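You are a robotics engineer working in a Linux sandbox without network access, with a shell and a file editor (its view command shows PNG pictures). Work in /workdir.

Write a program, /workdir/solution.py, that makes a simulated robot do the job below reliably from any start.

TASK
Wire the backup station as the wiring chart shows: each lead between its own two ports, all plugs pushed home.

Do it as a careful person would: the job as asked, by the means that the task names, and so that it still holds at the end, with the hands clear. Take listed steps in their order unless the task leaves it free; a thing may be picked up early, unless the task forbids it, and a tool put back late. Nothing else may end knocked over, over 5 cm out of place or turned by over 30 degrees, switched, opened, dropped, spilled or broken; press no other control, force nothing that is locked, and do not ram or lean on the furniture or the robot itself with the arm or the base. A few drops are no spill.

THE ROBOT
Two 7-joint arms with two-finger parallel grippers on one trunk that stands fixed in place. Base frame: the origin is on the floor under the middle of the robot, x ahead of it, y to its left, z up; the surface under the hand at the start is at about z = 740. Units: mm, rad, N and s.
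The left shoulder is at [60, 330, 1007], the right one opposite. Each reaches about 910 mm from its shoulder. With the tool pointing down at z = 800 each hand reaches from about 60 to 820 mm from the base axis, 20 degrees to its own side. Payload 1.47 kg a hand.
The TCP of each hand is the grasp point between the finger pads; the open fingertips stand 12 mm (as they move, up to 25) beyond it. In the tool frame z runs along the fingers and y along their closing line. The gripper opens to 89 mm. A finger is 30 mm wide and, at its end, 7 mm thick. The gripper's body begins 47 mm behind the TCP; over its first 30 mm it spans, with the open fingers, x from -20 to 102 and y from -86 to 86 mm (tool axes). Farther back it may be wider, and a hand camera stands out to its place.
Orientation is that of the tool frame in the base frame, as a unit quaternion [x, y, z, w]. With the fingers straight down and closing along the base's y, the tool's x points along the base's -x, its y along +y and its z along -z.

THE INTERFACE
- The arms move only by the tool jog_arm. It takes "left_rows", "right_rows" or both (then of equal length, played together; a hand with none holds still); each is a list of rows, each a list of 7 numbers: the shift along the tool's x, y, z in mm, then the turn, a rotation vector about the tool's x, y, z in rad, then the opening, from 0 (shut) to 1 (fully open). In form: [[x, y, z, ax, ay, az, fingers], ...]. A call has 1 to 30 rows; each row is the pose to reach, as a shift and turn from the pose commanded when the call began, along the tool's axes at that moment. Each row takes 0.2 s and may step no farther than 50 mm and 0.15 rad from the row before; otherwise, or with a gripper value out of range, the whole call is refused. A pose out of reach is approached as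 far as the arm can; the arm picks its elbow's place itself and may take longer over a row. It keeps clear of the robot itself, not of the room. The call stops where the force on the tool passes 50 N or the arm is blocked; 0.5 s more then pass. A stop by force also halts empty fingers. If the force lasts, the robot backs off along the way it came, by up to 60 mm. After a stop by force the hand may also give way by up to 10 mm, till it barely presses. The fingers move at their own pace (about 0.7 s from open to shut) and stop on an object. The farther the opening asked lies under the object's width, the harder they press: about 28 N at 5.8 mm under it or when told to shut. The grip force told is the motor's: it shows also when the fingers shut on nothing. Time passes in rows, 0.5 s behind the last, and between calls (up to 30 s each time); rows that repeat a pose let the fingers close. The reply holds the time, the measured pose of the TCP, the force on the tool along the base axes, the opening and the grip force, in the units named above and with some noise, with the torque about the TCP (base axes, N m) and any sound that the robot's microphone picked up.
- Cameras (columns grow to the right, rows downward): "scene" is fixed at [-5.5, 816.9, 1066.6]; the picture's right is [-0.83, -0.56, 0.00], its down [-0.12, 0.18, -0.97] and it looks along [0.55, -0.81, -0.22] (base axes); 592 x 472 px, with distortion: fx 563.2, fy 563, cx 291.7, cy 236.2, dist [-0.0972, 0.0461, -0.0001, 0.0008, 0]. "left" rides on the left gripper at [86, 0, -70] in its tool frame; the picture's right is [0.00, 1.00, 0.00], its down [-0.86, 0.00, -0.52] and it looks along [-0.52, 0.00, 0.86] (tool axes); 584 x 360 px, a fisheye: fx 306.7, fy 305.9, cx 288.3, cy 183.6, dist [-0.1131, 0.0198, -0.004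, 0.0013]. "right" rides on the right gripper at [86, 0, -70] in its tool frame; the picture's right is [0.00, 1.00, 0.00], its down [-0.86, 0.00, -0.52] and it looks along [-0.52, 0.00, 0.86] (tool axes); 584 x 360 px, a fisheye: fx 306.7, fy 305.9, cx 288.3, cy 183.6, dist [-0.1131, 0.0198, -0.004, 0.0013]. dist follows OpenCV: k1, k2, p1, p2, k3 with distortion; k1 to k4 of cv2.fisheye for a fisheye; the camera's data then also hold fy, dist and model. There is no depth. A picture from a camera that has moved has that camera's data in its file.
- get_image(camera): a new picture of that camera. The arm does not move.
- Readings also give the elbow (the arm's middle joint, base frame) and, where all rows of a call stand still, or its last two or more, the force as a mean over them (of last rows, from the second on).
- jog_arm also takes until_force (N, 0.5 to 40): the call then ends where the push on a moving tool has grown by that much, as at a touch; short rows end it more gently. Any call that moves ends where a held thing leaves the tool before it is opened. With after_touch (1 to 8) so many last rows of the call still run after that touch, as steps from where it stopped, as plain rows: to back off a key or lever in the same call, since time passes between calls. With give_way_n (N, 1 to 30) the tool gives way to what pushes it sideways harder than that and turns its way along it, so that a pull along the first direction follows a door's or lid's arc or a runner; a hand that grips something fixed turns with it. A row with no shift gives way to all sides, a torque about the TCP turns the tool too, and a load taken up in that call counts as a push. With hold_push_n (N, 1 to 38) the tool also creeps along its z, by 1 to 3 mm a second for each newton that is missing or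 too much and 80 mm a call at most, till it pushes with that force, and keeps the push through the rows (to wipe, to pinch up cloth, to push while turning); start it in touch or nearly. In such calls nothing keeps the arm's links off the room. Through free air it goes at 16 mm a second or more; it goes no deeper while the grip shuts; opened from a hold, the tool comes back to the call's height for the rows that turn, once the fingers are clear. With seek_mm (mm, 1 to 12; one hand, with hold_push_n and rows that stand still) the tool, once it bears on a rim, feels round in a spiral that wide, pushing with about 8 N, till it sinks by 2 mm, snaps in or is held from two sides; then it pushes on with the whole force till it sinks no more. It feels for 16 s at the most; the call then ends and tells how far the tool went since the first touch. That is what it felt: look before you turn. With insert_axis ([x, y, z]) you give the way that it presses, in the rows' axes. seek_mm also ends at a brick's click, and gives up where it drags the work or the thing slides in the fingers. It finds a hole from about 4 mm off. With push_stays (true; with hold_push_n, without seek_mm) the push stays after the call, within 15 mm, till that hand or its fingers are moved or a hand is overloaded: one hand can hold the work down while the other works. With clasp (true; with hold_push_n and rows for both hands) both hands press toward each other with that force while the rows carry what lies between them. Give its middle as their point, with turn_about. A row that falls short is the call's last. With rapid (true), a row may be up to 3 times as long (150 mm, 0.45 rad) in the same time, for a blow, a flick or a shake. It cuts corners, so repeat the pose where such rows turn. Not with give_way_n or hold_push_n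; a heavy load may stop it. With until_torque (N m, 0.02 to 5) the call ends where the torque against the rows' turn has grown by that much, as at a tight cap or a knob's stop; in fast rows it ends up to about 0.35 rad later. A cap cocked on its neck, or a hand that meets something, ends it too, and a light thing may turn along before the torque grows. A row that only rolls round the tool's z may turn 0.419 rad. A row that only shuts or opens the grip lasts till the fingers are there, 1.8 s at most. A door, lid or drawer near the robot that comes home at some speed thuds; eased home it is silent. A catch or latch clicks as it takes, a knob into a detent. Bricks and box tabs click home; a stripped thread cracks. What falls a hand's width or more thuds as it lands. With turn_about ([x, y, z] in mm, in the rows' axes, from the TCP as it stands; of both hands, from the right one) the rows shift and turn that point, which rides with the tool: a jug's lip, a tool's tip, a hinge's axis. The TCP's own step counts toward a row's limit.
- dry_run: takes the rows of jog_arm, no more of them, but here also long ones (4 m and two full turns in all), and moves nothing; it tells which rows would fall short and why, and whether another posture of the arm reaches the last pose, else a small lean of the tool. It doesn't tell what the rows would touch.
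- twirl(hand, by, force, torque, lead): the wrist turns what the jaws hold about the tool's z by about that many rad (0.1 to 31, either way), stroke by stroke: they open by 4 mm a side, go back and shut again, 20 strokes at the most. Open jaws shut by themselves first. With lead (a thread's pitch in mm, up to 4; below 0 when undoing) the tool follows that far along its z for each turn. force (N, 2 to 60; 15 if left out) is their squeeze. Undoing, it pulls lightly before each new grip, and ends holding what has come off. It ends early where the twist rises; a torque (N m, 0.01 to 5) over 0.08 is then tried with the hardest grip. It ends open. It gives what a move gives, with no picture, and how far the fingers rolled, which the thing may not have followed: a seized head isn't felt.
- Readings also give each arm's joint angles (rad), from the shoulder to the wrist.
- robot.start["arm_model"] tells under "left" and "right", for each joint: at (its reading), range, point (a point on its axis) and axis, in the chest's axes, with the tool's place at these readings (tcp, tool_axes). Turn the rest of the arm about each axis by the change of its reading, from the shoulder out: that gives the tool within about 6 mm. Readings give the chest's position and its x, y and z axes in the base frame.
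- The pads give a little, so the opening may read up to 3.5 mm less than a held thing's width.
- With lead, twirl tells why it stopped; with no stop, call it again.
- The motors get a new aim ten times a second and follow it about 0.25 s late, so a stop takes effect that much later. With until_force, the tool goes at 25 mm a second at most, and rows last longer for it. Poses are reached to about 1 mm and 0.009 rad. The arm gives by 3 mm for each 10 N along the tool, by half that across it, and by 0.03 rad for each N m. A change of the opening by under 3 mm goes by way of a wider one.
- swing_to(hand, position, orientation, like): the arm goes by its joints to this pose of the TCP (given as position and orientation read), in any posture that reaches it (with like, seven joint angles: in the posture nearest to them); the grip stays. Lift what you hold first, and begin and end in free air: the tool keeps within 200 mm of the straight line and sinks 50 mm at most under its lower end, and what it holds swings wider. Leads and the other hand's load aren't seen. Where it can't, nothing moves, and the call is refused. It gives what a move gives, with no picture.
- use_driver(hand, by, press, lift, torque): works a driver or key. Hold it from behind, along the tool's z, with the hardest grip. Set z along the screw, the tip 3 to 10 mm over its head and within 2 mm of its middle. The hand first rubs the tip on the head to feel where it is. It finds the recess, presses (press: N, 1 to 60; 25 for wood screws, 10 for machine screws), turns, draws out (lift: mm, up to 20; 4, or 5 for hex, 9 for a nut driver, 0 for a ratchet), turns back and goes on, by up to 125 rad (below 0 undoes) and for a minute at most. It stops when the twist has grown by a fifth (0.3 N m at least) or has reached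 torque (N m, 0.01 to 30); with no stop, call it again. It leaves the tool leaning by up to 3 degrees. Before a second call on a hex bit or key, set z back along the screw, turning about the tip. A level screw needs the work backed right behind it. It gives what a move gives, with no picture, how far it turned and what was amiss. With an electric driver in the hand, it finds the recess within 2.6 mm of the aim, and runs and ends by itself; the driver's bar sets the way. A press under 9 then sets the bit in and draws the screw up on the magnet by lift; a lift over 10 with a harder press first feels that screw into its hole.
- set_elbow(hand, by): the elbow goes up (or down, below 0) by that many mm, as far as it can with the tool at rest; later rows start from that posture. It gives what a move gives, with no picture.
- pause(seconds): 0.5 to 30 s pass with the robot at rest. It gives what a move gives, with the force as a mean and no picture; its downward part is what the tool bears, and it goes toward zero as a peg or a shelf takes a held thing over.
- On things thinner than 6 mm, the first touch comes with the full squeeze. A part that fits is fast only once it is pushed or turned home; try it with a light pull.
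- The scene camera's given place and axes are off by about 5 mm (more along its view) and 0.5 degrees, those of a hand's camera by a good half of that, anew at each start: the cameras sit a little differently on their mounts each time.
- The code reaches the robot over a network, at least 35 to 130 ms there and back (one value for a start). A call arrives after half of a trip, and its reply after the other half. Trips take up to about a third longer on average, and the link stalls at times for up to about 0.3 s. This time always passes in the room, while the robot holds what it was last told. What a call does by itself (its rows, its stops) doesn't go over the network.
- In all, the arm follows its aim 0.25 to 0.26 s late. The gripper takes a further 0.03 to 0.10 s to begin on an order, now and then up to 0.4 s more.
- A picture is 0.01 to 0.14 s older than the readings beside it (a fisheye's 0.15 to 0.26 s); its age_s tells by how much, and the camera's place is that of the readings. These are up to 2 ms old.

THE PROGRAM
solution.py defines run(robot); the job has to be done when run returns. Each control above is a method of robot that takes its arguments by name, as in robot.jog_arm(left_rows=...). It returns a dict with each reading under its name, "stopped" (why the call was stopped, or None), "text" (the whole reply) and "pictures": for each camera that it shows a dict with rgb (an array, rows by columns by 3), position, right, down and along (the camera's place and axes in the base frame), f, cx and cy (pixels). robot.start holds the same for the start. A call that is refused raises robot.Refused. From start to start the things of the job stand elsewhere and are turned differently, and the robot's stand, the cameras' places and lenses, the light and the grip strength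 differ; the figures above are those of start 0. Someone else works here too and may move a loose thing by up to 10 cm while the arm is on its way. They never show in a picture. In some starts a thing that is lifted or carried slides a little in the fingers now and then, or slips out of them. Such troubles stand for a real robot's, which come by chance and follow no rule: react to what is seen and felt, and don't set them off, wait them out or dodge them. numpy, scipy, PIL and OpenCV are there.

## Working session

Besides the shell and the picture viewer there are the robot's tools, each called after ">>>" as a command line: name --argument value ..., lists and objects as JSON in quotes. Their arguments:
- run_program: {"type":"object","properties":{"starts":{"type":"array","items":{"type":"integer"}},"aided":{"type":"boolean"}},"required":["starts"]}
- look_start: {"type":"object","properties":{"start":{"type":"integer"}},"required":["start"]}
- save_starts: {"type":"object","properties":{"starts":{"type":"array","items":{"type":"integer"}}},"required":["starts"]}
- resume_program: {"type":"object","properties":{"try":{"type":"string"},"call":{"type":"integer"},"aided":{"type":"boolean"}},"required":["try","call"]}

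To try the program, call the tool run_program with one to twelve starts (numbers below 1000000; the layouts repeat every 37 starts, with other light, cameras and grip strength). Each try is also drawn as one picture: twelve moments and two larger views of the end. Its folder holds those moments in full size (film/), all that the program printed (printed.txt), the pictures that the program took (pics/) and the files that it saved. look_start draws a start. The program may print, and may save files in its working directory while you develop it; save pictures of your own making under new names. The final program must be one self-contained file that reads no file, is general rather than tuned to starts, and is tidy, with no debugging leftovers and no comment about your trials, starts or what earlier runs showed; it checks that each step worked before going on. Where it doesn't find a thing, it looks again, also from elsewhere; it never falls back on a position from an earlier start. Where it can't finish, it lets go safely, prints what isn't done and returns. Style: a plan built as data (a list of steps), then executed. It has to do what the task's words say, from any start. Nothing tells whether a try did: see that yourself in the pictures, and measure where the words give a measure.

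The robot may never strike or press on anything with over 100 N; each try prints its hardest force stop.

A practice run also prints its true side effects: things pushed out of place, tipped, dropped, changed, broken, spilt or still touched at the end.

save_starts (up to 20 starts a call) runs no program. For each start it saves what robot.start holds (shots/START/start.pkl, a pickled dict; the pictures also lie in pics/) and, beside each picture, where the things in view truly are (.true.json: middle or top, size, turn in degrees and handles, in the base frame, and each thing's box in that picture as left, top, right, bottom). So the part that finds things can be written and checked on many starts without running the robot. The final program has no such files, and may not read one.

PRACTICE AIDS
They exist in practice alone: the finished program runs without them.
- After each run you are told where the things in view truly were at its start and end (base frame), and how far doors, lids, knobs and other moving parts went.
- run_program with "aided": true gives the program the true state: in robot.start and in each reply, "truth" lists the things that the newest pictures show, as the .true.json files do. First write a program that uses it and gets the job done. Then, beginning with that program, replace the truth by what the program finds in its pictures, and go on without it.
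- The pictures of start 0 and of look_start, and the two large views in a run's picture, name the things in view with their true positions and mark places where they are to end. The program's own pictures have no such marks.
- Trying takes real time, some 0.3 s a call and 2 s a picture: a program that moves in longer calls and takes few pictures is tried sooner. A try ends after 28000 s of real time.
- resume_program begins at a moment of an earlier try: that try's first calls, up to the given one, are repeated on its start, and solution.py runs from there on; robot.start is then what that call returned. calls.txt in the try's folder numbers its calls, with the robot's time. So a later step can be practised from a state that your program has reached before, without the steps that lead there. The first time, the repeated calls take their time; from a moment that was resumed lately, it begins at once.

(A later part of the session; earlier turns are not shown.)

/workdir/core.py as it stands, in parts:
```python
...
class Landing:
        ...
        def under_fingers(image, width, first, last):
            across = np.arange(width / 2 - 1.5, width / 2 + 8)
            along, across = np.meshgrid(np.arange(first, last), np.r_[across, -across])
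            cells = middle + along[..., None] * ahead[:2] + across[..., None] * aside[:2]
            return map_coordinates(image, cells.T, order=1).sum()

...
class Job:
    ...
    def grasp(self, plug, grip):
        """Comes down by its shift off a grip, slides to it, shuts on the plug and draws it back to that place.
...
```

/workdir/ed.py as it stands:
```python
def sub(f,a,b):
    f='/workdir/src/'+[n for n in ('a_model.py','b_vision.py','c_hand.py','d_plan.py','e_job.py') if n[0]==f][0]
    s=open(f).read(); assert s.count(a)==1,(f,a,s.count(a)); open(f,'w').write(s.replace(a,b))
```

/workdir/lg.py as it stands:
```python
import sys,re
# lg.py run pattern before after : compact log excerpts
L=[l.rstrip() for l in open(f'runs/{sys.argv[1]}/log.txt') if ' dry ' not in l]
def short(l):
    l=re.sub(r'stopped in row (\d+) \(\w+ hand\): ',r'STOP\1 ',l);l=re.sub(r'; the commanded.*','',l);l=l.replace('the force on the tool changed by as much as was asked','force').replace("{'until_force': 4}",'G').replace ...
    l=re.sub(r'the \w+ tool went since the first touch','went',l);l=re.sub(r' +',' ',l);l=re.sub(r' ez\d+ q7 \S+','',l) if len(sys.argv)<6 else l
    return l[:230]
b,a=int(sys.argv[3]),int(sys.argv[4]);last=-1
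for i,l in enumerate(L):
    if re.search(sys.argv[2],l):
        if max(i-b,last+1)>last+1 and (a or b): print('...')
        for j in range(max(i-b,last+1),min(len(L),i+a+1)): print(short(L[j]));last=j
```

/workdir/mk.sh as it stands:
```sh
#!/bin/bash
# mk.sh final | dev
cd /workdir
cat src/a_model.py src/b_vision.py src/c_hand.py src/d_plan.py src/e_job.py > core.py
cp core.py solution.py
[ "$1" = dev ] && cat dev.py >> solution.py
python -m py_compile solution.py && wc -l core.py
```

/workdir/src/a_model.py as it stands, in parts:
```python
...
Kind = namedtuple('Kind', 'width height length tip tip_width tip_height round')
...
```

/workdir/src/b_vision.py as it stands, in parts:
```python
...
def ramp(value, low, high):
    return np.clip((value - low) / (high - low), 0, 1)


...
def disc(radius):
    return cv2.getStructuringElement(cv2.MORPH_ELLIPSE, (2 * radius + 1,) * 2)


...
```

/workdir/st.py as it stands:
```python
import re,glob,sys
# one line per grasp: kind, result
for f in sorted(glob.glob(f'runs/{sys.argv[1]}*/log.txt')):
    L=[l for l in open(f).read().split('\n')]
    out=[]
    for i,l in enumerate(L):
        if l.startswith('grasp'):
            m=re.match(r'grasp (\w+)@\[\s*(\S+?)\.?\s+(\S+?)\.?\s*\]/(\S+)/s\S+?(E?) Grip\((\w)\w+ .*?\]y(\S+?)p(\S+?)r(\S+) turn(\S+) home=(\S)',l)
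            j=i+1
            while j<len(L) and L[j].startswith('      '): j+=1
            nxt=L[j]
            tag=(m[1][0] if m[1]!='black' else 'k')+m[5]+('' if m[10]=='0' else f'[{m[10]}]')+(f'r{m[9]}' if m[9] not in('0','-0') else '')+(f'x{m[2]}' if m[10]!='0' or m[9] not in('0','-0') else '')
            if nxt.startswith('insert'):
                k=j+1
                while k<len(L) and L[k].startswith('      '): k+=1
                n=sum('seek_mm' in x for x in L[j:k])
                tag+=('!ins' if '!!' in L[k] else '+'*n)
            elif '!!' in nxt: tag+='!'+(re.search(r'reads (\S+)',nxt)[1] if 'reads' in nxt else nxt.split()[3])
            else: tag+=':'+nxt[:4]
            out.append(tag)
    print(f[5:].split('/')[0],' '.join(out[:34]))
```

```bash
cd /workdir && python - <<'E'
from ed import sub
sub('d','''        self.own_cable = ramp(view.maps[plug.colour], 0.3, 0.9) * around
''','''        self.other_plugs = cv2.erode(view.clutter * around, disc(3))
        self.own_cable = ramp(view.maps[plug.colour], 0.3, 0.9) * around
''')
sub('d','''        def under_fingers(image, width, first, last):
            across = np.arange(width / 2 - 1.5, width / 2 + 8)
            along, across = np.meshgrid(np.arange(first, last), np.r_[across, -across])
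            cells = middle + along[..., None] * ahead[:2] + across[..., None] * aside[:2]
            return map_coordinates(image, cells.T, order=1).sum()
''','''        def on_both_sides(image, along, across):
            along, across = np.meshgrid(np.arange(*along), np.outer((-1, 1), np.arange(*across)))
            cells = middle + along[..., None] * ahead[:2] + across[..., None] * aside[:2]
            return map_coordinates(image, cells.T, order=1).sum()
''')
sub('d','''            cost = under_fingers(self.clutter, width, shift - 16, shift + 21) + 0.6 * abs(wider)
            if shift:
                dragged = under_fingers(self.own_cable, width, min(shift, 0) - 16, max(shift, 0) + 16)
''','''            tips, pads = (shift - 16, shift + 21), (width / 2 - 1.5, width / 2 + 8)
            cost = on_both_sides(self.clutter, tips, pads) + 4 * on_both_sides(self.other_plugs, tips, (0, width / 2))
            cost += 0.6 * abs(wider)
            if shift:
                dragged = on_both_sides(self.own_cable, (min(shift, 0) - 16, max(shift, 0) + 16), pads)
''')
sub('a',"CABLE = Kind(3.5, 3.5, 30, 0, 3.5, 3.5, True)","CABLE = Kind(3, 3, 30, 0, 3, 3, True)")
sub('e',"self.grasp(strand, grip._replace(shift=0))","self.grasp(strand, grip._replace(opening=max(grip.opening, 16), shift=0))")
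E
./mk.sh dev
```

```text
1379 core.py
```

>>> run_program --starts '[26,13,7,2,3,6,8,9,10,14,17,18]' --aided true

```text
start 26: the program ran to its end; ended at 688 s after 395 calls; force stops 0; side effects: none; picture: runs/015_start26/film.png
truly, at the start (base frame, mm): blue lead middle [495.0, 132.0, 742.0]; blue plug middle [438.0, 251.0, 745.0], turned 31.0 degrees; blue plug middle [485.0, 278.0, 745.0], turned 31.0 degrees; yellow lead middle [328.0, 158.0, 742.0]; yellow plug middle [310.0, 298.0, 745.0], turned -4.0 degrees; yellow plug middle [364.0, 295.0, 745.0], turned -4.0 degrees; white lead middle [503.0, -152.0, 742.0]; white plug middle [481.0, -19.0, 745.0], turned 6.0 degrees; white plug middle [535.0, -13.0, 745.0], turned 6.0 degrees; red lead middle [489.0, -339.0, 743.0]; red plug middle [439.0, -211.0, 746.0], turned 18.0 degrees; red plug middle [490.0, -194.0, 746.0], turned 19.0 degrees; black lead middle [400.0, -196.0, 742.0]; black plug middle [387.0, -54.0, 746.0], turned -6.0 degrees; black plug middle [441.0, -60.0, 746.0], turned -6.0 degrees
truly, at the end (base frame, mm): blue lead middle [443.0, 191.0, 770.0]; blue plug middle [532.0, 325.0, 777.0], turned -90.0 degrees; blue plug middle [532.0, 41.0, 777.0], turned -90.0 degrees; yellow lead middle [401.0, 131.0, 754.0]; yellow plug middle [532.0, 205.0, 776.0], turned -89.0 degrees; yellow plug middle [532.0, 103.0, 776.0], turned -90.0 degrees; white lead middle [418.0, -150.0, 755.0]; white plug middle [532.0, -21.0, 776.0], turned -90.0 degrees; white plug middle [533.0, -190.0, 776.0], turned -90.0 degrees; red lead middle [418.0, -241.0, 759.0]; red plug middle [533.0, -83.0, 776.0], turned -90.0 degrees; red plug middle [533.0, -364.0, 776.0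], turned -89.0 degrees; black lead middle [409.0, -306.0, 758.0]; black plug middle [533.0, -260.0, 776.0], turned -90.0 degrees; black plug middle [533.0, -426.0, 776.0], turned -91.0 degrees
clear_port: the grip on the white plug reads 0.0 mm
connect: a finger came down on something beside the black plug
hub DC IN is open again
10 of 10 plugs are home.

start 13: the program ran to its end; ended at 587 s after 320 calls; force stops 0; side effects: none; picture: runs/015_start13/film.png
truly, at the start (base frame, mm): blue lead middle [595.0, 187.0, 743.0]; blue plug middle [520.0, 304.0, 745.0], turned 28.0 degrees; blue plug middle [568.0, 329.0, 745.0], turned 28.0 degrees; yellow lead middle [575.0, 32.0, 742.0]; yellow plug middle [550.0, 172.0, 745.0], turned -1.0 degrees; yellow plug middle [604.0, 171.0, 745.0], turned -1.0 degrees; white lead middle [596.0, -190.0, 742.0]; white plug middle [619.0, -67.0, 745.0], turned -8.0 degrees; white plug middle [673.0, -74.0, 745.0], turned -8.0 degrees; red lead middle [645.0, -425.0, 742.0]; red plug middle [602.0, -294.0, 746.0], turned 15.0 degrees; red plug middle [655.0, -280.0, 746.0], turned 15.0 degrees; black lead middle [508.0, -267.0, 742.0]; black plug middle [490.0, -126.0, 746.0], turned -4.0 degrees; black plug middle [544.0, -129.0, 746.0], turned -4.0 degrees
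truly, at the end (base frame, mm): blue lead middle [617.0, 113.0, 771.0]; blue plug middle [682.0, 274.0, 777.0], turned -87.0 degrees; blue plug middle [682.0, -8.0, 776.0], turned -91.0 degrees; yellow lead middle [560.0, 71.0, 758.0]; yellow plug middle [682.0, 155.0, 776.0], turned -90.0 degrees; yellow plug middle [682.0, 54.0, 776.0], turned -91.0 degrees; white lead middle [559.0, -138.0, 759.0]; white plug middle [682.0, -71.0, 777.0], turned -90.0 degrees; white plug middle [682.0, -240.0, 776.0], turned -90.0 degrees; red lead middle [564.0, -270.0, 756.0]; red plug middle [683.0, -133.0, 776.0], turned -89.0 degrees; red plug middle [683.0, -414.0, 776.0], turned -90.0 degrees; black lead middle [551.0, -394.0, 754.0]; black plug middle [683.0, -310.0, 776.0], turned -90.0 degrees; black plug middle [683.0, -476.0, 777.0], turned -90.0 degrees
connect: the left hand fell short: stopped in row 1 (left hand): the held thing left the tool; the commanded pose is now the measured one
10 of 10 plugs are home.

start 7: the program ran to its end; ended at 1015 s after 534 calls; force stops 0; side effects: none; picture: runs/015_start7/film.png
truly, at the start (base frame, mm): blue lead middle [666.0, 174.0, 753.0]; blue plug middle [587.0, 278.0, 745.0], turned 22.0 degrees; blue plug middle [637.0, 298.0, 745.0], turned 22.0 degrees; yellow lead middle [542.0, 36.0, 742.0]; yellow plug middle [542.0, 169.0, 745.0], turned 2.0 degrees; yellow plug middle [596.0, 171.0, 745.0], turned 2.0 degrees; white lead middle [580.0, -48.0, 742.0]; white plug middle [609.0, 91.0, 745.0], turned -23.0 degrees; white plug middle [659.0, 70.0, 745.0], turned -23.0 degrees; red lead middle [567.0, -358.0, 742.0]; red plug middle [515.0, -225.0, 746.0], turned 11.0 degrees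; red plug middle [568.0, -216.0, 746.0], turned 10.0 degrees; black lead middle [502.0, -292.0, 743.0]; black plug middle [471.0, -151.0, 746.0], turned -4.0 degrees; black plug middle [524.0, -155.0, 746.0], turned -4.0 degrees
truly, at the end (base frame, mm): blue lead middle [639.0, 184.0, 775.0]; blue plug middle [682.0, 325.0, 777.0], turned -90.0 degrees; blue plug middle [682.0, 41.0, 777.0], turned -90.0 degrees; yellow lead middle [547.0, 171.0, 758.0]; yellow plug middle [682.0, 205.0, 776.0], turned -89.0 degrees; yellow plug middle [682.0, 103.0, 776.0], turned -90.0 degrees; white lead middle [578.0, -109.0, 763.0]; white plug middle [682.0, -21.0, 777.0], turned -90.0 degrees; white plug middle [682.0, -190.0, 776.0], turned -90.0 degrees; red lead middle [630.0, -257.0, 764.0]; red plug middle [683.0, -364.0, 776.0], turned -90.0 degrees; red plug middle [681.0, -83.0, 777.0], turned -88.0 degrees; black lead middle [572.0, -367.0, 761.0]; black plug middle [683.0, -260.0, 775.0], turned -95.0 degrees; black plug middle [683.0, -426.0, 776.0], turned -90.0 degrees
connect: the right hand fell short: stopped in row 13 (right hand): the held thing left the tool; the commanded pose is now the measured one
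connect: the red plug did not go into power station 19 V
monitor DC IN is open again
connect: the red plug did not go into power station 19 V
connect: the red plug did not go into power station 19 V
connect: the red plug did not go into hub DC IN
connect: the grip on the white plug reads 0.0 mm
connect: a finger came down on something beside the blue plug
connect: the left hand fell short: out of reach
connect: a finger came down on something beside the blue plug
10 of 10 plugs are home.

start 2: the program ran to its end; ended at 1427 s after 730 calls; force stops 0; side effects: none; picture: runs/015_start2/film.png
truly, at the start (base frame, mm): blue lead middle [324.0, 366.0, 742.0]; blue plug middle [370.0, 500.0, 745.0], turned -30.0 degrees; blue plug middle [416.0, 473.0, 745.0], turned -30.0 degrees; yellow lead middle [427.0, 183.0, 742.0]; yellow plug middle [394.0, 321.0, 745.0], turned 2.0 degrees; yellow plug middle [448.0, 323.0, 745.0], turned 2.0 degrees; white lead middle [457.0, 18.0, 745.0]; white plug middle [433.0, 124.0, 745.0], turned 18.0 degrees; white plug middle [484.0, 141.0, 745.0], turned 18.0 degrees; red lead middle [509.0, -196.0, 742.0]; red plug middle [462.0, -67.0, 746.0], turned 17.0 degrees; red plug middle [514.0, -51.0, 746.0], turned 17.0 degrees; black lead middle [347.0, -96.0, 742.0]; black plug middle [321.0, 44.0, 746.0], turned 0.0 degrees; black plug middle [375.0, 43.0, 746.0], turned 0.0 degrees
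truly, at the end (base frame, mm): blue lead middle [413.0, 333.0, 761.0]; blue plug middle [532.0, 475.0, 777.0], turned -90.0 degrees; blue plug middle [532.0, 192.0, 777.0], turned -91.0 degrees; yellow lead middle [396.0, 303.0, 756.0]; yellow plug middle [532.0, 355.0, 776.0], turned -90.0 degrees; yellow plug middle [532.0, 253.0, 777.0], turned -90.0 degrees; white lead middle [454.0, -5.0, 768.0]; white plug middle [532.0, 129.0, 776.0], turned 91.0 degrees; white plug middle [532.0, -40.0, 776.0], turned 90.0 degrees; red lead middle [457.0, -94.0, 770.0]; red plug middle [532.0, 66.0, 776.0], turned 94.0 degrees; red plug middle [531.0, -214.0, 777.0], turned -92.0 degrees; black lead middle [409.0, -161.0, 754.0]; black plug middle [533.0, -110.0, 776.0], turned -91.0 degrees; black plug middle [532.0, -276.0, 775.0], turned -91.0 degrees
connect: the white plug did not go into monitor VIDEO
connect: the grip on the white plug reads 0.1 mm
connect: the grip on the white plug reads 3.3 mm
connect: no grip takes the white plug to hub VIDEO
connect: no grip reaches the white plug
connect: the white plug did not go into hub VIDEO
power station 19 V is open again
connect: the red plug did not go into power station 19 V
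connect: the red plug did not go into power station 19 V
10 of 10 plugs are home.

start 3: the program ran to its end; ended at 546 s after 307 calls; force stops 0; side effects: none; picture: runs/015_start3/film.png
truly, at the start (base frame, mm): blue lead middle [559.0, 292.0, 742.0]; blue plug middle [574.0, 433.0, 745.0], turned -17.0 degrees; blue plug middle [625.0, 417.0, 745.0], turned -17.0 degrees; yellow lead middle [454.0, 216.0, 742.0]; yellow plug middle [471.0, 356.0, 745.0], turned -18.0 degrees; yellow plug middle [523.0, 339.0, 745.0], turned -18.0 degrees; white lead middle [566.0, -7.0, 742.0]; white plug middle [594.0, 132.0, 745.0], turned -22.0 degrees; white plug middle [644.0, 111.0, 745.0], turned -22.0 degrees; red lead middle [565.0, -190.0, 743.0]; red plug middle [555.0, -47.0, 747.0], turned -7.0 degrees; red plug middle [620.0, -58.0, 746.0], turned -11.0 degrees; black lead middle [447.0, -45.0, 742.0]; black plug middle [473.0, 94.0, 746.0], turned -21.0 degrees; black plug middle [523.0, 74.0, 746.0], turned -22.0 degrees
truly, at the end (base frame, mm): blue lead middle [565.0, 332.0, 759.0]; blue plug middle [682.0, 475.0, 777.0], turned -90.0 degrees; blue plug middle [682.0, 191.0, 777.0], turned -90.0 degrees; yellow lead middle [546.0, 303.0, 755.0]; yellow plug middle [682.0, 355.0, 776.0], turned -90.0 degrees; yellow plug middle [682.0, 253.0, 776.0], turned -90.0 degrees; white lead middle [549.0, 41.0, 757.0]; white plug middle [682.0, 128.0, 777.0], turned -88.0 degrees; white plug middle [682.0, -40.0, 776.0], turned -90.0 degrees; red lead middle [564.0, -73.0, 757.0]; red plug middle [683.0, 67.0, 777.0], turned -89.0 degrees; red plug middle [683.0, -214.0, 777.0], turned -90.0 degrees; black lead middle [550.0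, -197.0, 755.0]; black plug middle [683.0, -110.0, 776.0], turned -90.0 degrees; black plug middle [683.0, -276.0, 776.0], turned -90.0 degrees
10 of 10 plugs are home.

start 6: the program ran to its end; ended at 1439 s after 721 calls; force stops 0; side effects: none; picture: runs/015_start6/film.png
truly, at the start (base frame, mm): blue lead middle [644.0, 315.0, 742.0]; blue plug middle [572.0, 437.0, 745.0], turned 20.0 degrees; blue plug middle [623.0, 455.0, 745.0], turned 20.0 degrees; yellow lead middle [426.0, 245.0, 737.0]; yellow plug middle [477.0, 376.0, 745.0], turned -33.0 degrees; yellow plug middle [523.0, 347.0, 745.0], turned -33.0 degrees; white lead middle [648.0, -38.0, 742.0]; white plug middle [620.0, 101.0, 745.0], turned 0.0 degrees; white plug middle [674.0, 101.0, 745.0], turned 0.0 degrees; red lead middle [595.0, -295.0, 743.0]; red plug middle [600.0, -157.0, 746.0], turned -12.0 degrees; red plug middle [654.0, -162.0, 746.0], turned -12.0 degrees; black lead middle [523.0, -274.0, 743.0]; black plug middle [492.0, -130.0, 746.0], turned 3.0 degrees; black plug middle [544.0, -138.0, 746.0], turned -1.0 degrees
truly, at the end (base frame, mm): blue lead middle [621.0, 231.0, 772.0]; blue plug middle [682.0, 375.0, 777.0], turned 90.0 degrees; blue plug middle [682.0, 91.0, 777.0], turned -90.0 degrees; yellow lead middle [546.0, 202.0, 755.0]; yellow plug middle [682.0, 255.0, 776.0], turned -90.0 degrees; yellow plug middle [682.0, 154.0, 776.0], turned -91.0 degrees; white lead middle [486.0, -201.0, 710.0]; white plug middle [412.0, -225.0, 560.0], turned -43.0 degrees; white plug middle [682.0, -140.0, 776.0], turned -89.0 degrees; red lead middle [588.0, -185.0, 758.0]; red plug middle [683.0, -34.0, 776.0], turned -87.0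 degrees; red plug middle [683.0, -314.0, 777.0], turned -90.0 degrees; black lead middle [608.0, -254.0, 763.0]; black plug middle [683.0, -210.0, 776.0], turned -90.0 degrees; black plug middle [683.0, -374.0, 776.0], turned -94.0 degrees
connect: the white plug did not go into hub VIDEO
connect: the right hand fell short: stopped in row 13 (right hand): the held thing left the tool; the commanded pose is now the measured one
connect: no loose white plug is to be seen
connect: no loose white plug is to be seen
connect: no loose white plug is to be seen
connect: no loose white plug is to be seen
connect: no loose white plug is to be seen
connect: no loose white plug is to be seen
connect: no loose white plug is to be seen
connect: no loose white plug is to be seen
connect: no loose white plug is to be seen
connect: no loose white plug is to be seen
Not done: the white lead is not in hub VIDEO.
9 of 10 plugs are home.

start 8: the program ran to its end; ended at 611 s after 342 calls; force stops 0; side effects: none; picture: runs/015_start8/film.png
truly, at the start (base frame, mm): blue lead middle [500.0, 281.0, 747.0]; blue plug middle [480.0, 422.0, 745.0], turned -9.0 degrees; blue plug middle [534.0, 413.0, 745.0], turned -9.0 degrees; yellow lead middle [395.0, 129.0, 742.0]; yellow plug middle [384.0, 270.0, 745.0], turned -6.0 degrees; yellow plug middle [438.0, 264.0, 745.0], turned -6.0 degrees; white lead middle [532.0, 95.0, 743.0]; white plug middle [502.0, 234.0, 746.0], turned 2.0 degrees; white plug middle [556.0, 235.0, 745.0], turned 1.0 degrees; red lead middle [392.0, -296.0, 743.0]; red plug middle [403.0, -152.0, 746.0], turned -19.0 degrees; red plug middle [455.0, -171.0, 746.0], turned -6.0 degrees; black lead middle [387.0, -199.0, 742.0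]; black plug middle [374.0, -66.0, 746.0], turned -15.0 degrees; black plug middle [428.0, -56.0, 746.0], turned -4.0 degrees
truly, at the end (base frame, mm): blue lead middle [468.0, 234.0, 763.0]; blue plug middle [582.0, 375.0, 777.0], turned -90.0 degrees; blue plug middle [582.0, 91.0, 776.0], turned -90.0 degrees; yellow lead middle [446.0, 208.0, 756.0]; yellow plug middle [582.0, 255.0, 777.0], turned -89.0 degrees; yellow plug middle [582.0, 153.0, 776.0], turned -90.0 degrees; white lead middle [449.0, -58.0, 756.0]; white plug middle [582.0, 29.0, 776.0], turned -89.0 degrees; white plug middle [582.0, -140.0, 776.0], turned -91.0 degrees; red lead middle [489.0, -184.0, 761.0]; red plug middle [582.0, -34.0, 777.0], turned -87.0 degrees; red plug middle [583.0, -314.0, 777.0], turned -90.0 degrees; black lead middle [511.0, -253.0, 766.0]; black plug middle [583.0, -210.0, 776.0], turned -89.0 degrees; black plug middle [583.0, -374.0, 776.0], turned -94.0 degrees
connect: the grip on the white plug reads 6.8 mm
connect: the grip on the white plug reads 6.0 mm
connect: the grip on the white plug reads 0.0 mm
10 of 10 plugs are home.

start 9: the program ran to its end; ended at 507 s after 287 calls; force stops 0; side effects: none; picture: runs/015_start9/film.png
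truly, at the start (base frame, mm): blue lead middle [453.0, 321.0, 742.0]; blue plug middle [432.0, 456.0, 745.0], turned 0.0 degrees; blue plug middle [486.0, 456.0, 745.0], turned 0.0 degrees; yellow lead middle [370.0, 272.0, 742.0]; yellow plug middle [343.0, 411.0, 745.0], turned 0.0 degrees; yellow plug middle [397.0, 411.0, 745.0], turned 0.0 degrees; white lead middle [518.0, 87.0, 742.0]; white plug middle [471.0, 210.0, 746.0], turned 25.0 degrees; white plug middle [520.0, 233.0, 745.0], turned 25.0 degrees; red lead middle [408.0, -201.0, 742.0]; red plug middle [402.0, -59.0, 746.0], turned -8.0 degrees; red plug middle [455.0, -67.0, 746.0], turned -8.0 degrees; black lead middle [323.0, -109.0, 742.0]; black plug middle [340.0, 32.0, 746.0], turned -18.0 degrees; black plug middle [391.0, 16.0, 746.0], turned -18.0 degrees
truly, at the end (base frame, mm): blue lead middle [417.0, 344.0, 761.0]; blue plug middle [532.0, 475.0, 777.0], turned -90.0 degrees; blue plug middle [532.0, 191.0, 777.0], turned -90.0 degrees; yellow lead middle [400.0, 283.0, 753.0]; yellow plug middle [532.0, 355.0, 777.0], turned -90.0 degrees; yellow plug middle [532.0, 253.0, 776.0], turned -90.0 degrees; white lead middle [480.0, 21.0, 763.0]; white plug middle [532.0, 129.0, 777.0], turned -90.0 degrees; white plug middle [532.0, -40.0, 777.0], turned -90.0 degrees; red lead middle [422.0, -83.0, 760.0]; red plug middle [532.0, 67.0, 777.0], turned -90.0 degrees; red plug middle [533.0, -214.0, 777.0], turned -90.0 degrees; black lead middle [400.0, -198.0, 756.0]; black plug middle [533.0, -110.0, 777.0], turned -89.0 degrees; black plug middle [533.0, -276.0, 777.0], turned -90.0 degrees
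connect: the right hand fell short: out of reach
10 of 10 plugs are home.

start 10: the program ran to its end; ended at 558 s after 306 calls; force stops 0; side effects: none; picture: runs/015_start10/film.png
truly, at the start (base frame, mm): blue lead middle [366.0, 463.0, 742.0]; blue plug middle [432.0, 588.0, 745.0], turned -39.0 degrees; blue plug middle [474.0, 554.0, 745.0], turned -39.0 degrees; yellow lead middle [442.0, 316.0, 742.0]; yellow plug middle [455.0, 457.0, 745.0], turned -17.0 degrees; yellow plug middle [507.0, 442.0, 745.0], turned -17.0 degrees; white lead middle [495.0, 58.0, 742.0]; white plug middle [439.0, 188.0, 745.0], turned 13.0 degrees; white plug middle [492.0, 199.0, 745.0], turned 12.0 degrees; red lead middle [500.0, -256.0, 742.0]; red plug middle [465.0, -123.0, 746.0], turned 12.0 degrees; red plug middle [518.0, -112.0, 746.0], turned 12.0 degrees; black lead middle [321.0, -83.0, 742.0]; black plug middle [316.0, 59.0, 746.0], turned -9.0 degrees; black plug middle [370.0, 50.0, 746.0], turned -9.0 degrees
truly, at the end (base frame, mm): blue lead middle [414.0, 332.0, 760.0]; blue plug middle [532.0, 475.0, 777.0], turned -90.0 degrees; blue plug middle [532.0, 191.0, 776.0], turned -90.0 degrees; yellow lead middle [396.0, 299.0, 756.0]; yellow plug middle [532.0, 355.0, 776.0], turned -90.0 degrees; yellow plug middle [532.0, 253.0, 777.0], turned -90.0 degrees; white lead middle [488.0, 11.0, 756.0]; white plug middle [532.0, 129.0, 777.0], turned -90.0 degrees; white plug middle [532.0, -40.0, 776.0], turned -90.0 degrees; red lead middle [424.0, -87.0, 758.0]; red plug middle [532.0, 66.0, 777.0], turned -88.0 degrees; red plug middle [533.0, -214.0, 776.0], turned -90.0 degrees; black lead middle [399.0, -196.0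, 757.0]; black plug middle [533.0, -110.0, 776.0], turned -89.0 degrees; black plug middle [533.0, -276.0, 776.0], turned -90.0 degrees
10 of 10 plugs are home.

start 14: the program ran to its end; ended at 499 s after 276 calls; force stops 0; side effects: none; picture: runs/015_start14/film.png
truly, at the start (base frame, mm): blue lead middle [379.0, 189.0, 738.0]; blue plug middle [443.0, 315.0, 745.0], turned -38.0 degrees; blue plug middle [486.0, 282.0, 745.0], turned -38.0 degrees; yellow lead middle [466.0, 44.0, 742.0]; yellow plug middle [438.0, 178.0, 745.0], turned 9.0 degrees; yellow plug middle [491.0, 186.0, 745.0], turned 9.0 degrees; white lead middle [583.0, -159.0, 742.0]; white plug middle [519.0, -37.0, 745.0], turned 24.0 degrees; white plug middle [569.0, -15.0, 745.0], turned 24.0 degrees; red lead middle [500.0, -436.0, 742.0]; red plug middle [519.0, -295.0, 746.0], turned -19.0 degrees; red plug middle [570.0, -312.0, 746.0], turned -19.0 degrees; black lead middle [388.0, -237.0, 735.0]; black plug middle [425.0, -100.0, 746.0], turned -28.0 degrees; black plug middle [472.0, -126.0, 746.0], turned -28.0 degrees
truly, at the end (base frame, mm): blue lead middle [513.0, 132.0, 761.0]; blue plug middle [632.0, 275.0, 777.0], turned -90.0 degrees; blue plug middle [632.0, -9.0, 777.0], turned -90.0 degrees; yellow lead middle [497.0, 115.0, 756.0]; yellow plug middle [632.0, 155.0, 777.0], turned -90.0 degrees; yellow plug middle [632.0, 53.0, 777.0], turned -90.0 degrees; white lead middle [588.0, -174.0, 755.0]; white plug middle [632.0, -71.0, 777.0], turned -90.0 degrees; white plug middle [632.0, -240.0, 777.0], turned -90.0 degrees; red lead middle [519.0, -284.0, 755.0]; red plug middle [633.0, -133.0, 776.0], turned -88.0 degrees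; red plug middle [633.0, -414.0, 776.0], turned -90.0 degrees; black lead middle [499.0, -396.0, 758.0]; black plug middle [633.0, -310.0, 776.0], turned -90.0 degrees; black plug middle [633.0, -476.0, 776.0], turned -89.0 degrees
10 of 10 plugs are home.

start 17: the program ran to its end; ended at 520 s after 285 calls; force stops 0; side effects: none; picture: runs/015_start17/film.png
truly, at the start (base frame, mm): blue lead middle [528.0, 362.0, 742.0]; blue plug middle [504.0, 502.0, 745.0], turned -1.0 degrees; blue plug middle [558.0, 501.0, 745.0], turned -1.0 degrees; yellow lead middle [470.0, 222.0, 742.0]; yellow plug middle [428.0, 349.0, 745.0], turned 21.0 degrees; yellow plug middle [478.0, 368.0, 745.0], turned 21.0 degrees; white lead middle [555.0, 26.0, 742.0]; white plug middle [520.0, 138.0, 745.0], turned 16.0 degrees; white plug middle [572.0, 153.0, 745.0], turned 16.0 degrees; red lead middle [563.0, -195.0, 742.0]; red plug middle [567.0, -53.0, 746.0], turned -13.0 degrees; red plug middle [620.0, -65.0, 746.0], turned -12.0 degrees; black lead middle [385.0, -26.0, 734.0]; black plug middle [415.0, 113.0, 746.0], turned -26.0 degrees; black plug middle [464.0, 89.0, 746.0], turned -26.0 degrees
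truly, at the end (base frame, mm): blue lead middle [527.0, 338.0, 761.0]; blue plug middle [632.0, 475.0, 777.0], turned -90.0 degrees; blue plug middle [632.0, 191.0, 777.0], turned -90.0 degrees; yellow lead middle [498.0, 309.0, 754.0]; yellow plug middle [632.0, 355.0, 776.0], turned -89.0 degrees; yellow plug middle [632.0, 253.0, 776.0], turned -89.0 degrees; white lead middle [555.0, 34.0, 758.0]; white plug middle [632.0, 129.0, 777.0], turned -90.0 degrees; white plug middle [632.0, -40.0, 777.0], turned -90.0 degrees; red lead middle [516.0, -81.0, 756.0]; red plug middle [633.0, 66.0, 776.0], turned -88.0 degrees; red plug middle [632.0, -214.0, 777.0], turned -90.0 degrees; black lead middle [499.0, -196.0, 757.0]; black plug middle [633.0, -110.0, 777.0], turned -90.0 degrees; black plug middle [633.0, -276.0, 776.0], turned -90.0 degrees
10 of 10 plugs are home.

start 18: the program ran to its end; ended at 539 s after 322 calls; force stops 1, the hardest at 50 N; side effects: none; picture: runs/015_start18/film.png
truly, at the start (base frame, mm): blue lead middle [504.0, 429.0, 742.0]; blue plug middle [460.0, 564.0, 745.0], turned 7.0 degrees; blue plug middle [514.0, 570.0, 745.0], turned 7.0 degrees; yellow lead middle [427.0, 300.0, 742.0]; yellow plug middle [389.0, 436.0, 745.0], turned 5.0 degrees; yellow plug middle [443.0, 441.0, 745.0], turned 5.0 degrees; white lead middle [432.0, 2.0, 742.0]; white plug middle [370.0, 129.0, 745.0], turned -2.0 degrees; white plug middle [424.0, 127.0, 745.0], turned -2.0 degrees; red lead middle [474.0, -246.0, 742.0]; red plug middle [418.0, -116.0, 746.0], turned 12.0 degrees; red plug middle [471.0, -104.0, 746.0], turned 12.0 degrees; black lead middle [321.0, -118.0, 742.0]; black plug middle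 [315.0, 24.0, 746.0], turned -9.0 degrees; black plug middle [368.0, 16.0, 746.0], turned -9.0 degrees
truly, at the end (base frame, mm): blue lead middle [456.0, 342.0, 773.0]; blue plug middle [532.0, 475.0, 777.0], turned -90.0 degrees; blue plug middle [532.0, 191.0, 777.0], turned -90.0 degrees; yellow lead middle [397.0, 292.0, 755.0]; yellow plug middle [532.0, 355.0, 776.0], turned -90.0 degrees; yellow plug middle [532.0, 253.0, 776.0], turned -90.0 degrees; white lead middle [423.0, 36.0, 759.0]; white plug middle [532.0, -40.0, 777.0], turned -90.0 degrees; white plug middle [532.0, 129.0, 777.0], turned -90.0 degrees; red lead middle [414.0, -74.0, 756.0]; red plug middle [533.0, 67.0, 776.0], turned -90.0 degrees; red plug middle [532.0, -214.0, 776.0], turned -90.0 degrees; black lead middle [399.0, -196.0, 757.0]; black plug middle [533.0, -110.0, 777.0], turned -90.0 degrees; black plug middle [533.0, -276.0, 777.0], turned -90.0 degrees
connect: the black plug did not go into power station 12 V
10 of 10 plugs are home.
```

```bash
cd /workdir; python st.py 015; grep -c "heard: pop" runs/015*/log.txt; grep -h "heard" runs/015*/log.txt | sed 's/.*heard/heard/; s/ stop.*//' | sort | uniq -c
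```

```text
015_start10 r[-90]x-31:  -> r:  -> r:  -> k:  -> k:  -> w[-90]x-55:  -> w:  -> w:  -> y[-90]x-39:  -> y:  -> y:  -> b:  -> b:  ->
015_start13 r[-90]x-44:  -> r:  -> w[-90]x-26:  -> r:  -> k:  -> k:  -> w:  -> w:  -> y:  -> y:  -> b:  -> b[-90]x-44:  -> b[-90]x-32:  -> b:  ->
015_start14 r:  -> r:  -> k:  -> k:  -> w[-90]x-77:  -> w:  -> w:  -> y:  -> y:  -> b:  -> b:  ->
015_start17 r[-90]x-28:  -> r:  -> r:  -> k:  -> k:  -> w:  -> w:  -> y:  -> y:  -> b:  -> b:  ->
015_start18 r:  -> r:  -> k:  -> k:  -> k:  -> w:  -> w:  -> y:  -> y:  -> b[-90]x-34:  -> b:  -> b:  ->
015_start2 r[-90]x-34:  -> r:  -> w[-90]x-64:  -> r:  -> k:  -> k:  -> w:  -> w:  -> w!0.1 w:  -> w:  -> w[35]x-42!3.3 w:  -> w:  -> w:  -> w:  -> y:  -> y:  -> b:  -> b:  -> w:  -> w:  -> w:  -> r:  -> r:  -> r:  ->
015_start26 r[-90]x-56:  -> r:  -> w[-90]x-13!0.0 r:  -> r:  -> k!finger k:  -> k:  -> w[-90]x-12:  -> w:  -> w:  -> y:  -> b[-90]x-62:  -> y:  -> b:  -> b:  -> r:  ->
015_start3 k:  -> k:  -> r:  -> w[-90]x-54:  -> r:  -> w:  -> w:  -> y:  -> b:  -> y:  -> b:  -> b:  ->
015_start6 k:  -> r[-90]x-46:  -> k:  -> r:  -> r:  -> w[-90]x-25:  -> w:  -> w:  -> y:  -> y:  -> b:  -> b:  ->
015_start7 k:  -> k:  -> r:  -> r:  -> r:  -> r:  -> r:  -> r:  -> w[-90]x-42!0.0 w[-90]x-37:  -> w:  -> w:  -> y:  -> y:  -> b!finger b!left b!finger b:  -> b:  -> k:  -> r:  ->
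015_start8 k:  -> k:  -> r:  -> r:  -> w[-90]x-43:  -> w:  -> w!6.8 w!6.0 w!0.0 w:  -> y:  -> y:  -> b:  -> b:  ->
015_start9 k:  -> k:  -> r:  -> r:  -> w[-90]x-30:  -> w:  -> w:  -> y:  -> y:  -> b:  -> b:  ->
runs/015_start10/log.txt:0
runs/015_start13/log.txt:0
runs/015_start14/log.txt:0
runs/015_start17/log.txt:0
runs/015_start18/log.txt:0
runs/015_start2/log.txt:1
runs/015_start26/log.txt:1
runs/015_start3/log.txt:0
runs/015_start6/log.txt:0
runs/015_start7/log.txt:1
runs/015_start8/log.txt:0
runs/015_start9/log.txt:0
      3 heard: pop
    122 heard: snap
```

```bash
cd /workdir && python lg.py 015_start6 '!! insert' 32 32 | cut -c1-210
```

```text
...
 #186 PIC 19 ['look', 'look_closely']
 -> look_closely (view,white@[-136. 13.]/86/s0.63)
choose_grip white@[-136. 13.]/86/s0.63 hub VIDEO
 #187 t376.8 r [-397. -497.2 259.2]y-90p-0r-0 F[-0. -1. 0.] w30.9
 -> choose_grip Grip(left [-136.6 4.1 27.4]y86p8r0 turn0 home=[-24. 29. 57.9]y0p8r0 o31) 0
look_closely white@[-136. 13.]/86/s0.63 Grip(left [-136.6 4.1 27.4]y86p8r0 turn0 home=[-24. 29. 57.9]y0p8r0 o31) 0
 #189 t380.0 l [-138.1 3.4 123.9]y86p0r0 F[ 1. -0. -0.] w31.0
 #190 PIC 20 ['look', 'look_closely']
 -> look_closely (view,white@[-136. 12.]/-94/s0.54)
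choose_grip white@[-136. 12.]/-94/s0.54 hub VIDEO view
 #191 t389.0 l [-399.9 502. 259.5]y86p0r-0 F[-0. 1. -0.] w31.0
 -> choose_grip Grip(right [-135.4 20.9 27.4]y-94p8r0 turn0 home=[-24. 29. 57.9]y0p8r0 o31) 0
grasp white@[-136. 12.]/-94/s0.54 Grip(right [-135.4 20.9 27.4]y-94p8r0 turn0 home=[-24. 29. 57.9]y0p8r0 o31) 0
 #193 t393.2 r [-133.7 20.3 95.6]y-94p8r-0 F[-1. -0. 0.] w30.9
 #194 t394.9 r [-134.9 21.6 43.5]y-94p8r-0 F[-0. -0. -0.] w30.9
 #195 t397.3 r [-135. 21. 26.1]y-94p8r-0 F[ 0. -1. -1.] w30.9 G
 #196 t398.5 r [-134.9 21.3 27.1]y-94p8r-0 F[ 1. -0. 2.] w21.2
 -> grasp True
insert hub VIDEO Grip(right [-135.4 20.9 27.4]y-94p8r0 turn0 home=[-24. 29. 57.9]y0p8r0 o31) 0
 #197 t399.8 r [-134.4 20.2 79.8]y-94p8r-0 F[ 0. 0. -0.] w21.2
 #198 t400.8 r [-135.2 20.7 94.9]y-94p8r-0 F[ 0. -0. -0.] w21.2
 #199 t403.8 r [-65.8 29.4 94.2]y0p8r0 F[-0. 0. 0.] w21.2
 #200 t404.8 r [-66. 29.5 56.9]y0p8r0 F[-0. -0. 1.] w21.2
 #201 PIC 21 ['insert', 'connect']
 #202 t406.0 r [-44.9 34.9 56.6]y0p8r0 F[-5. 3. 2.] w21.2
 #203 t406.8 r [-41.6 30.9 58. ]y0p8r-0 F[-3. 2. 1.] w21.2
 #204 t415.7 r [-25.4 31.8 61.9]y-2p-1r-2 F[-2. -1. 2.] w21.2 {seek5} went: [7.4, 1.6, 4.4] STOP5 sank
 #205 t417.2 r [-41.1 31.2 61.5]y-2p-1r-2 F[-0. 0. 0.] w20.8
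 #206 t418.2 r [-41.8 31.4 57.1]y0p8r0 F[-1. -0. 0.] w20.8
 #207 t426.6 r [-25.6 33.4 62.2]y-1p-2r-1 F[-3. -0. 1.] w20.8 {seek9} went: [7.4, 0.8, 5.6] STOP5 sank
 #208 t428.1 r [-41.2 33.1 61.5]y-1p-2r-1 F[1. 0. 0.] w20.8
 #209 t429.0 r [-66.4 32.4 61.8]y-1p-1r-1 F[ 1. -1. -0.] w20.8
 !! insert the white plug did not go into hub VIDEO
 !! connect the white plug did not go into hub VIDEO
recover
 #210 t430.0 r [-66.3 32.6 61.5]y-1p-2r-1 F[ 1. -0. -0.] w20.8
put_down
 #212 t431.2 r [-66.5 33.6 79.2]y-1p-2r-1 F[-1. 0. 0.] w20.8
 #213 t432.1 r [-66.9 33.1 94.6]y-1p-2r-1 F[-1. -0. 1.] w20.8
 #214 t435.4 r [-188.7 29.5 94.2]y-94p8r-0 F[-1. 0. 0.] w21.3
 #215 t436.6 r [-187.8 29.5 38.4]y-94p8r-0 F[ 0. 0. -0.] w21.3
 #216 t438.6 r [-187.4 29.1 27.6]y-94p8r-0 F[ 1. -0. 0.] w21.3 G
 #217 t440.1 r [-187.9 29.2 26.5]y-94p8r-0 F[0. 1. 1.] w32.1
 #218 t440.9 r [-187.2 35. 63.2]y-94p8r-0 F[ 1. 1. -0.] w32.4
 #219 t441.7 r [-187.4 35.3 94. ]y-94p8r-0 F[-1. -0. -1.] w32.4
connect hub VIDEO
search hub VIDEO
 -> search white@[-189. 20.]/-94/s0.80
choose_grip white@[-189. 20.]/-94/s0.80 hub VIDEO
 -> choose_grip Grip(right [-188.4 28.9 27.4]y-94p8r0 turn0 home=[-24. 29. 57.9]y-0p8r0 o31) 0
look_closely white@[-189. 20.]/-94/s0.80 Grip(right [-188.4 28.9 27.4]y-94p8r0 turn0 home=[-24. 29. 57.9]y-0p8r0 o31) 0
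 #221 t443.6 r [-187.7 29.4 125. ]y-94p0r0 F[-0. -0. -1.] w32.4
 #222 PIC 22 ['look', 'look_closely']
 -> look_closely (view,white@[-190. -43.]/114/s0.38)
choose_grip white@[-190. -43.]/114/s0.38 hub VIDEO
 #223 t451.5 r [-375.7 -439.3 243.8]y-94p-0r1 F[-2. -2. 2.] w30.0 STOP13 the held thing left the tool
 !! choose_grip the right hand fell short: STOP13 the held thing left the tool
 !! connect the right hand fell short: STOP13 the held thing left the tool
recover
connect hub VIDEO
search hub VIDEO
 #225 t455.8 r [-172. -72.1 223.2]y35p-0r0 F[-0. 0. -0.] w30.0
 #226 PIC 23 ['look', 'look_over']
free_shoulder right
 #228 t461.0 r [-171.4 -73. 258.8]y35p-0r-0 F[-1. -0. 1.] w30.0
```

```bash
cd /workdir && python dat.py 015_start6:17,18,19,20,21,22,23,24,25; python lg.py 015_start6 'PIC 17' 5 22 | cut -c1-200
```

```text
...
search hub VIDEO
 #170 t325.1 r [ -35.4 -137.5 133.4]y-360p10r-0 F[-1. -1. 0.] w31.9
 #171 t329.7 r [-97.3 -37.2 172.2]y-207p6r0 F[ 0. -0. 1.] w31.9
 #172 t334.3 r [-161.1 63.2 211.2]y-53p1r0 F[1. 0. 0.] w31.9
 #173 t336.3 r [-182.3 97.5 224.8]y0p0r-0 F[ 1. -1. -1.] w31.9
 #174 PIC 17 ['look', 'look_over']
 -> search white@[-138. 13.]/90/s0.71
choose_grip white@[-138. 13.]/90/s0.71 hub VIDEO
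 #175 t347.7 r [-397.2 -497.5 259.6]y-35p0r-0 F[-0. 1. -0.] w31.9
free_shoulder left
 #177 t348.5 l [-399.5 502.7 260.1]y35p-0r0 F[-0. 0. 1.] w41.3
 #178 t349.3 l [-399.5 502.7 260.1]y35p-0r0 F[-0. 1. -1.] w41.3
 #179 t354.1 l [-398.9 502.9 259.8]y35p-0r0 F[ 0. -0. 0.] w41.3 {'hand': 'left', 'position': [299.5, 500.8, 1000.7], 'orientation': [-0.301, 0.954, 0.001, -0.001], 'like': [0.6335926535897931, -1.119,
 -> choose_grip Grip(left [-138. 4. 27.4]y90p8r0 turn0 home=[-24. 29. 57.9]y0p8r0 o31) 0
look_closely white@[-138. 13.]/90/s0.71 Grip(left [-138. 4. 27.4]y90p8r0 turn0 home=[-24. 29. 57.9]y0p8r0 o31) 0
 #181 t357.3 l [-139.3 2.8 124.8]y90p1r-0 F[1. 0. 0.] w31.0
 #182 PIC 18 ['look', 'look_closely']
 -> look_closely (view,white@[-136. 12.]/-90/s0.54)
choose_grip white@[-136. 12.]/-90/s0.54 hub VIDEO
 #183 t365.1 l [-400.4 502.4 259.6]y90p0r-0 F[1. 0. 0.] w31.0
 -> choose_grip Grip(right [-136. 21. 27.4]y-90p8r0 turn0 home=[-24. 29. 57.9]y0p8r0 o31) 0
look_closely white@[-136. 12.]/-90/s0.54 Grip(right [-136. 21. 27.4]y-90p8r0 turn0 home=[-24. 29. 57.9]y0p8r0 o31) 0
 #185 t368.5 r [-134.5 20.9 124.5]y-90p0r0 F[ 1. -1. -1.] w30.9
 #186 PIC 19 ['look', 'look_closely']
 -> look_closely (view,white@[-136. 13.]/86/s0.63)
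choose_grip white@[-136. 13.]/86/s0.63 hub VIDEO
 #187 t376.8 r [-397. -497.2 259.2]y-90p-0r-0 F[-0. -1. 0.] w30.9
 -> choose_grip Grip(left [-136.6 4.1 27.4]y86p8r0 turn0 home=[-24. 29. 57.9]y0p8r0 o31) 0
```

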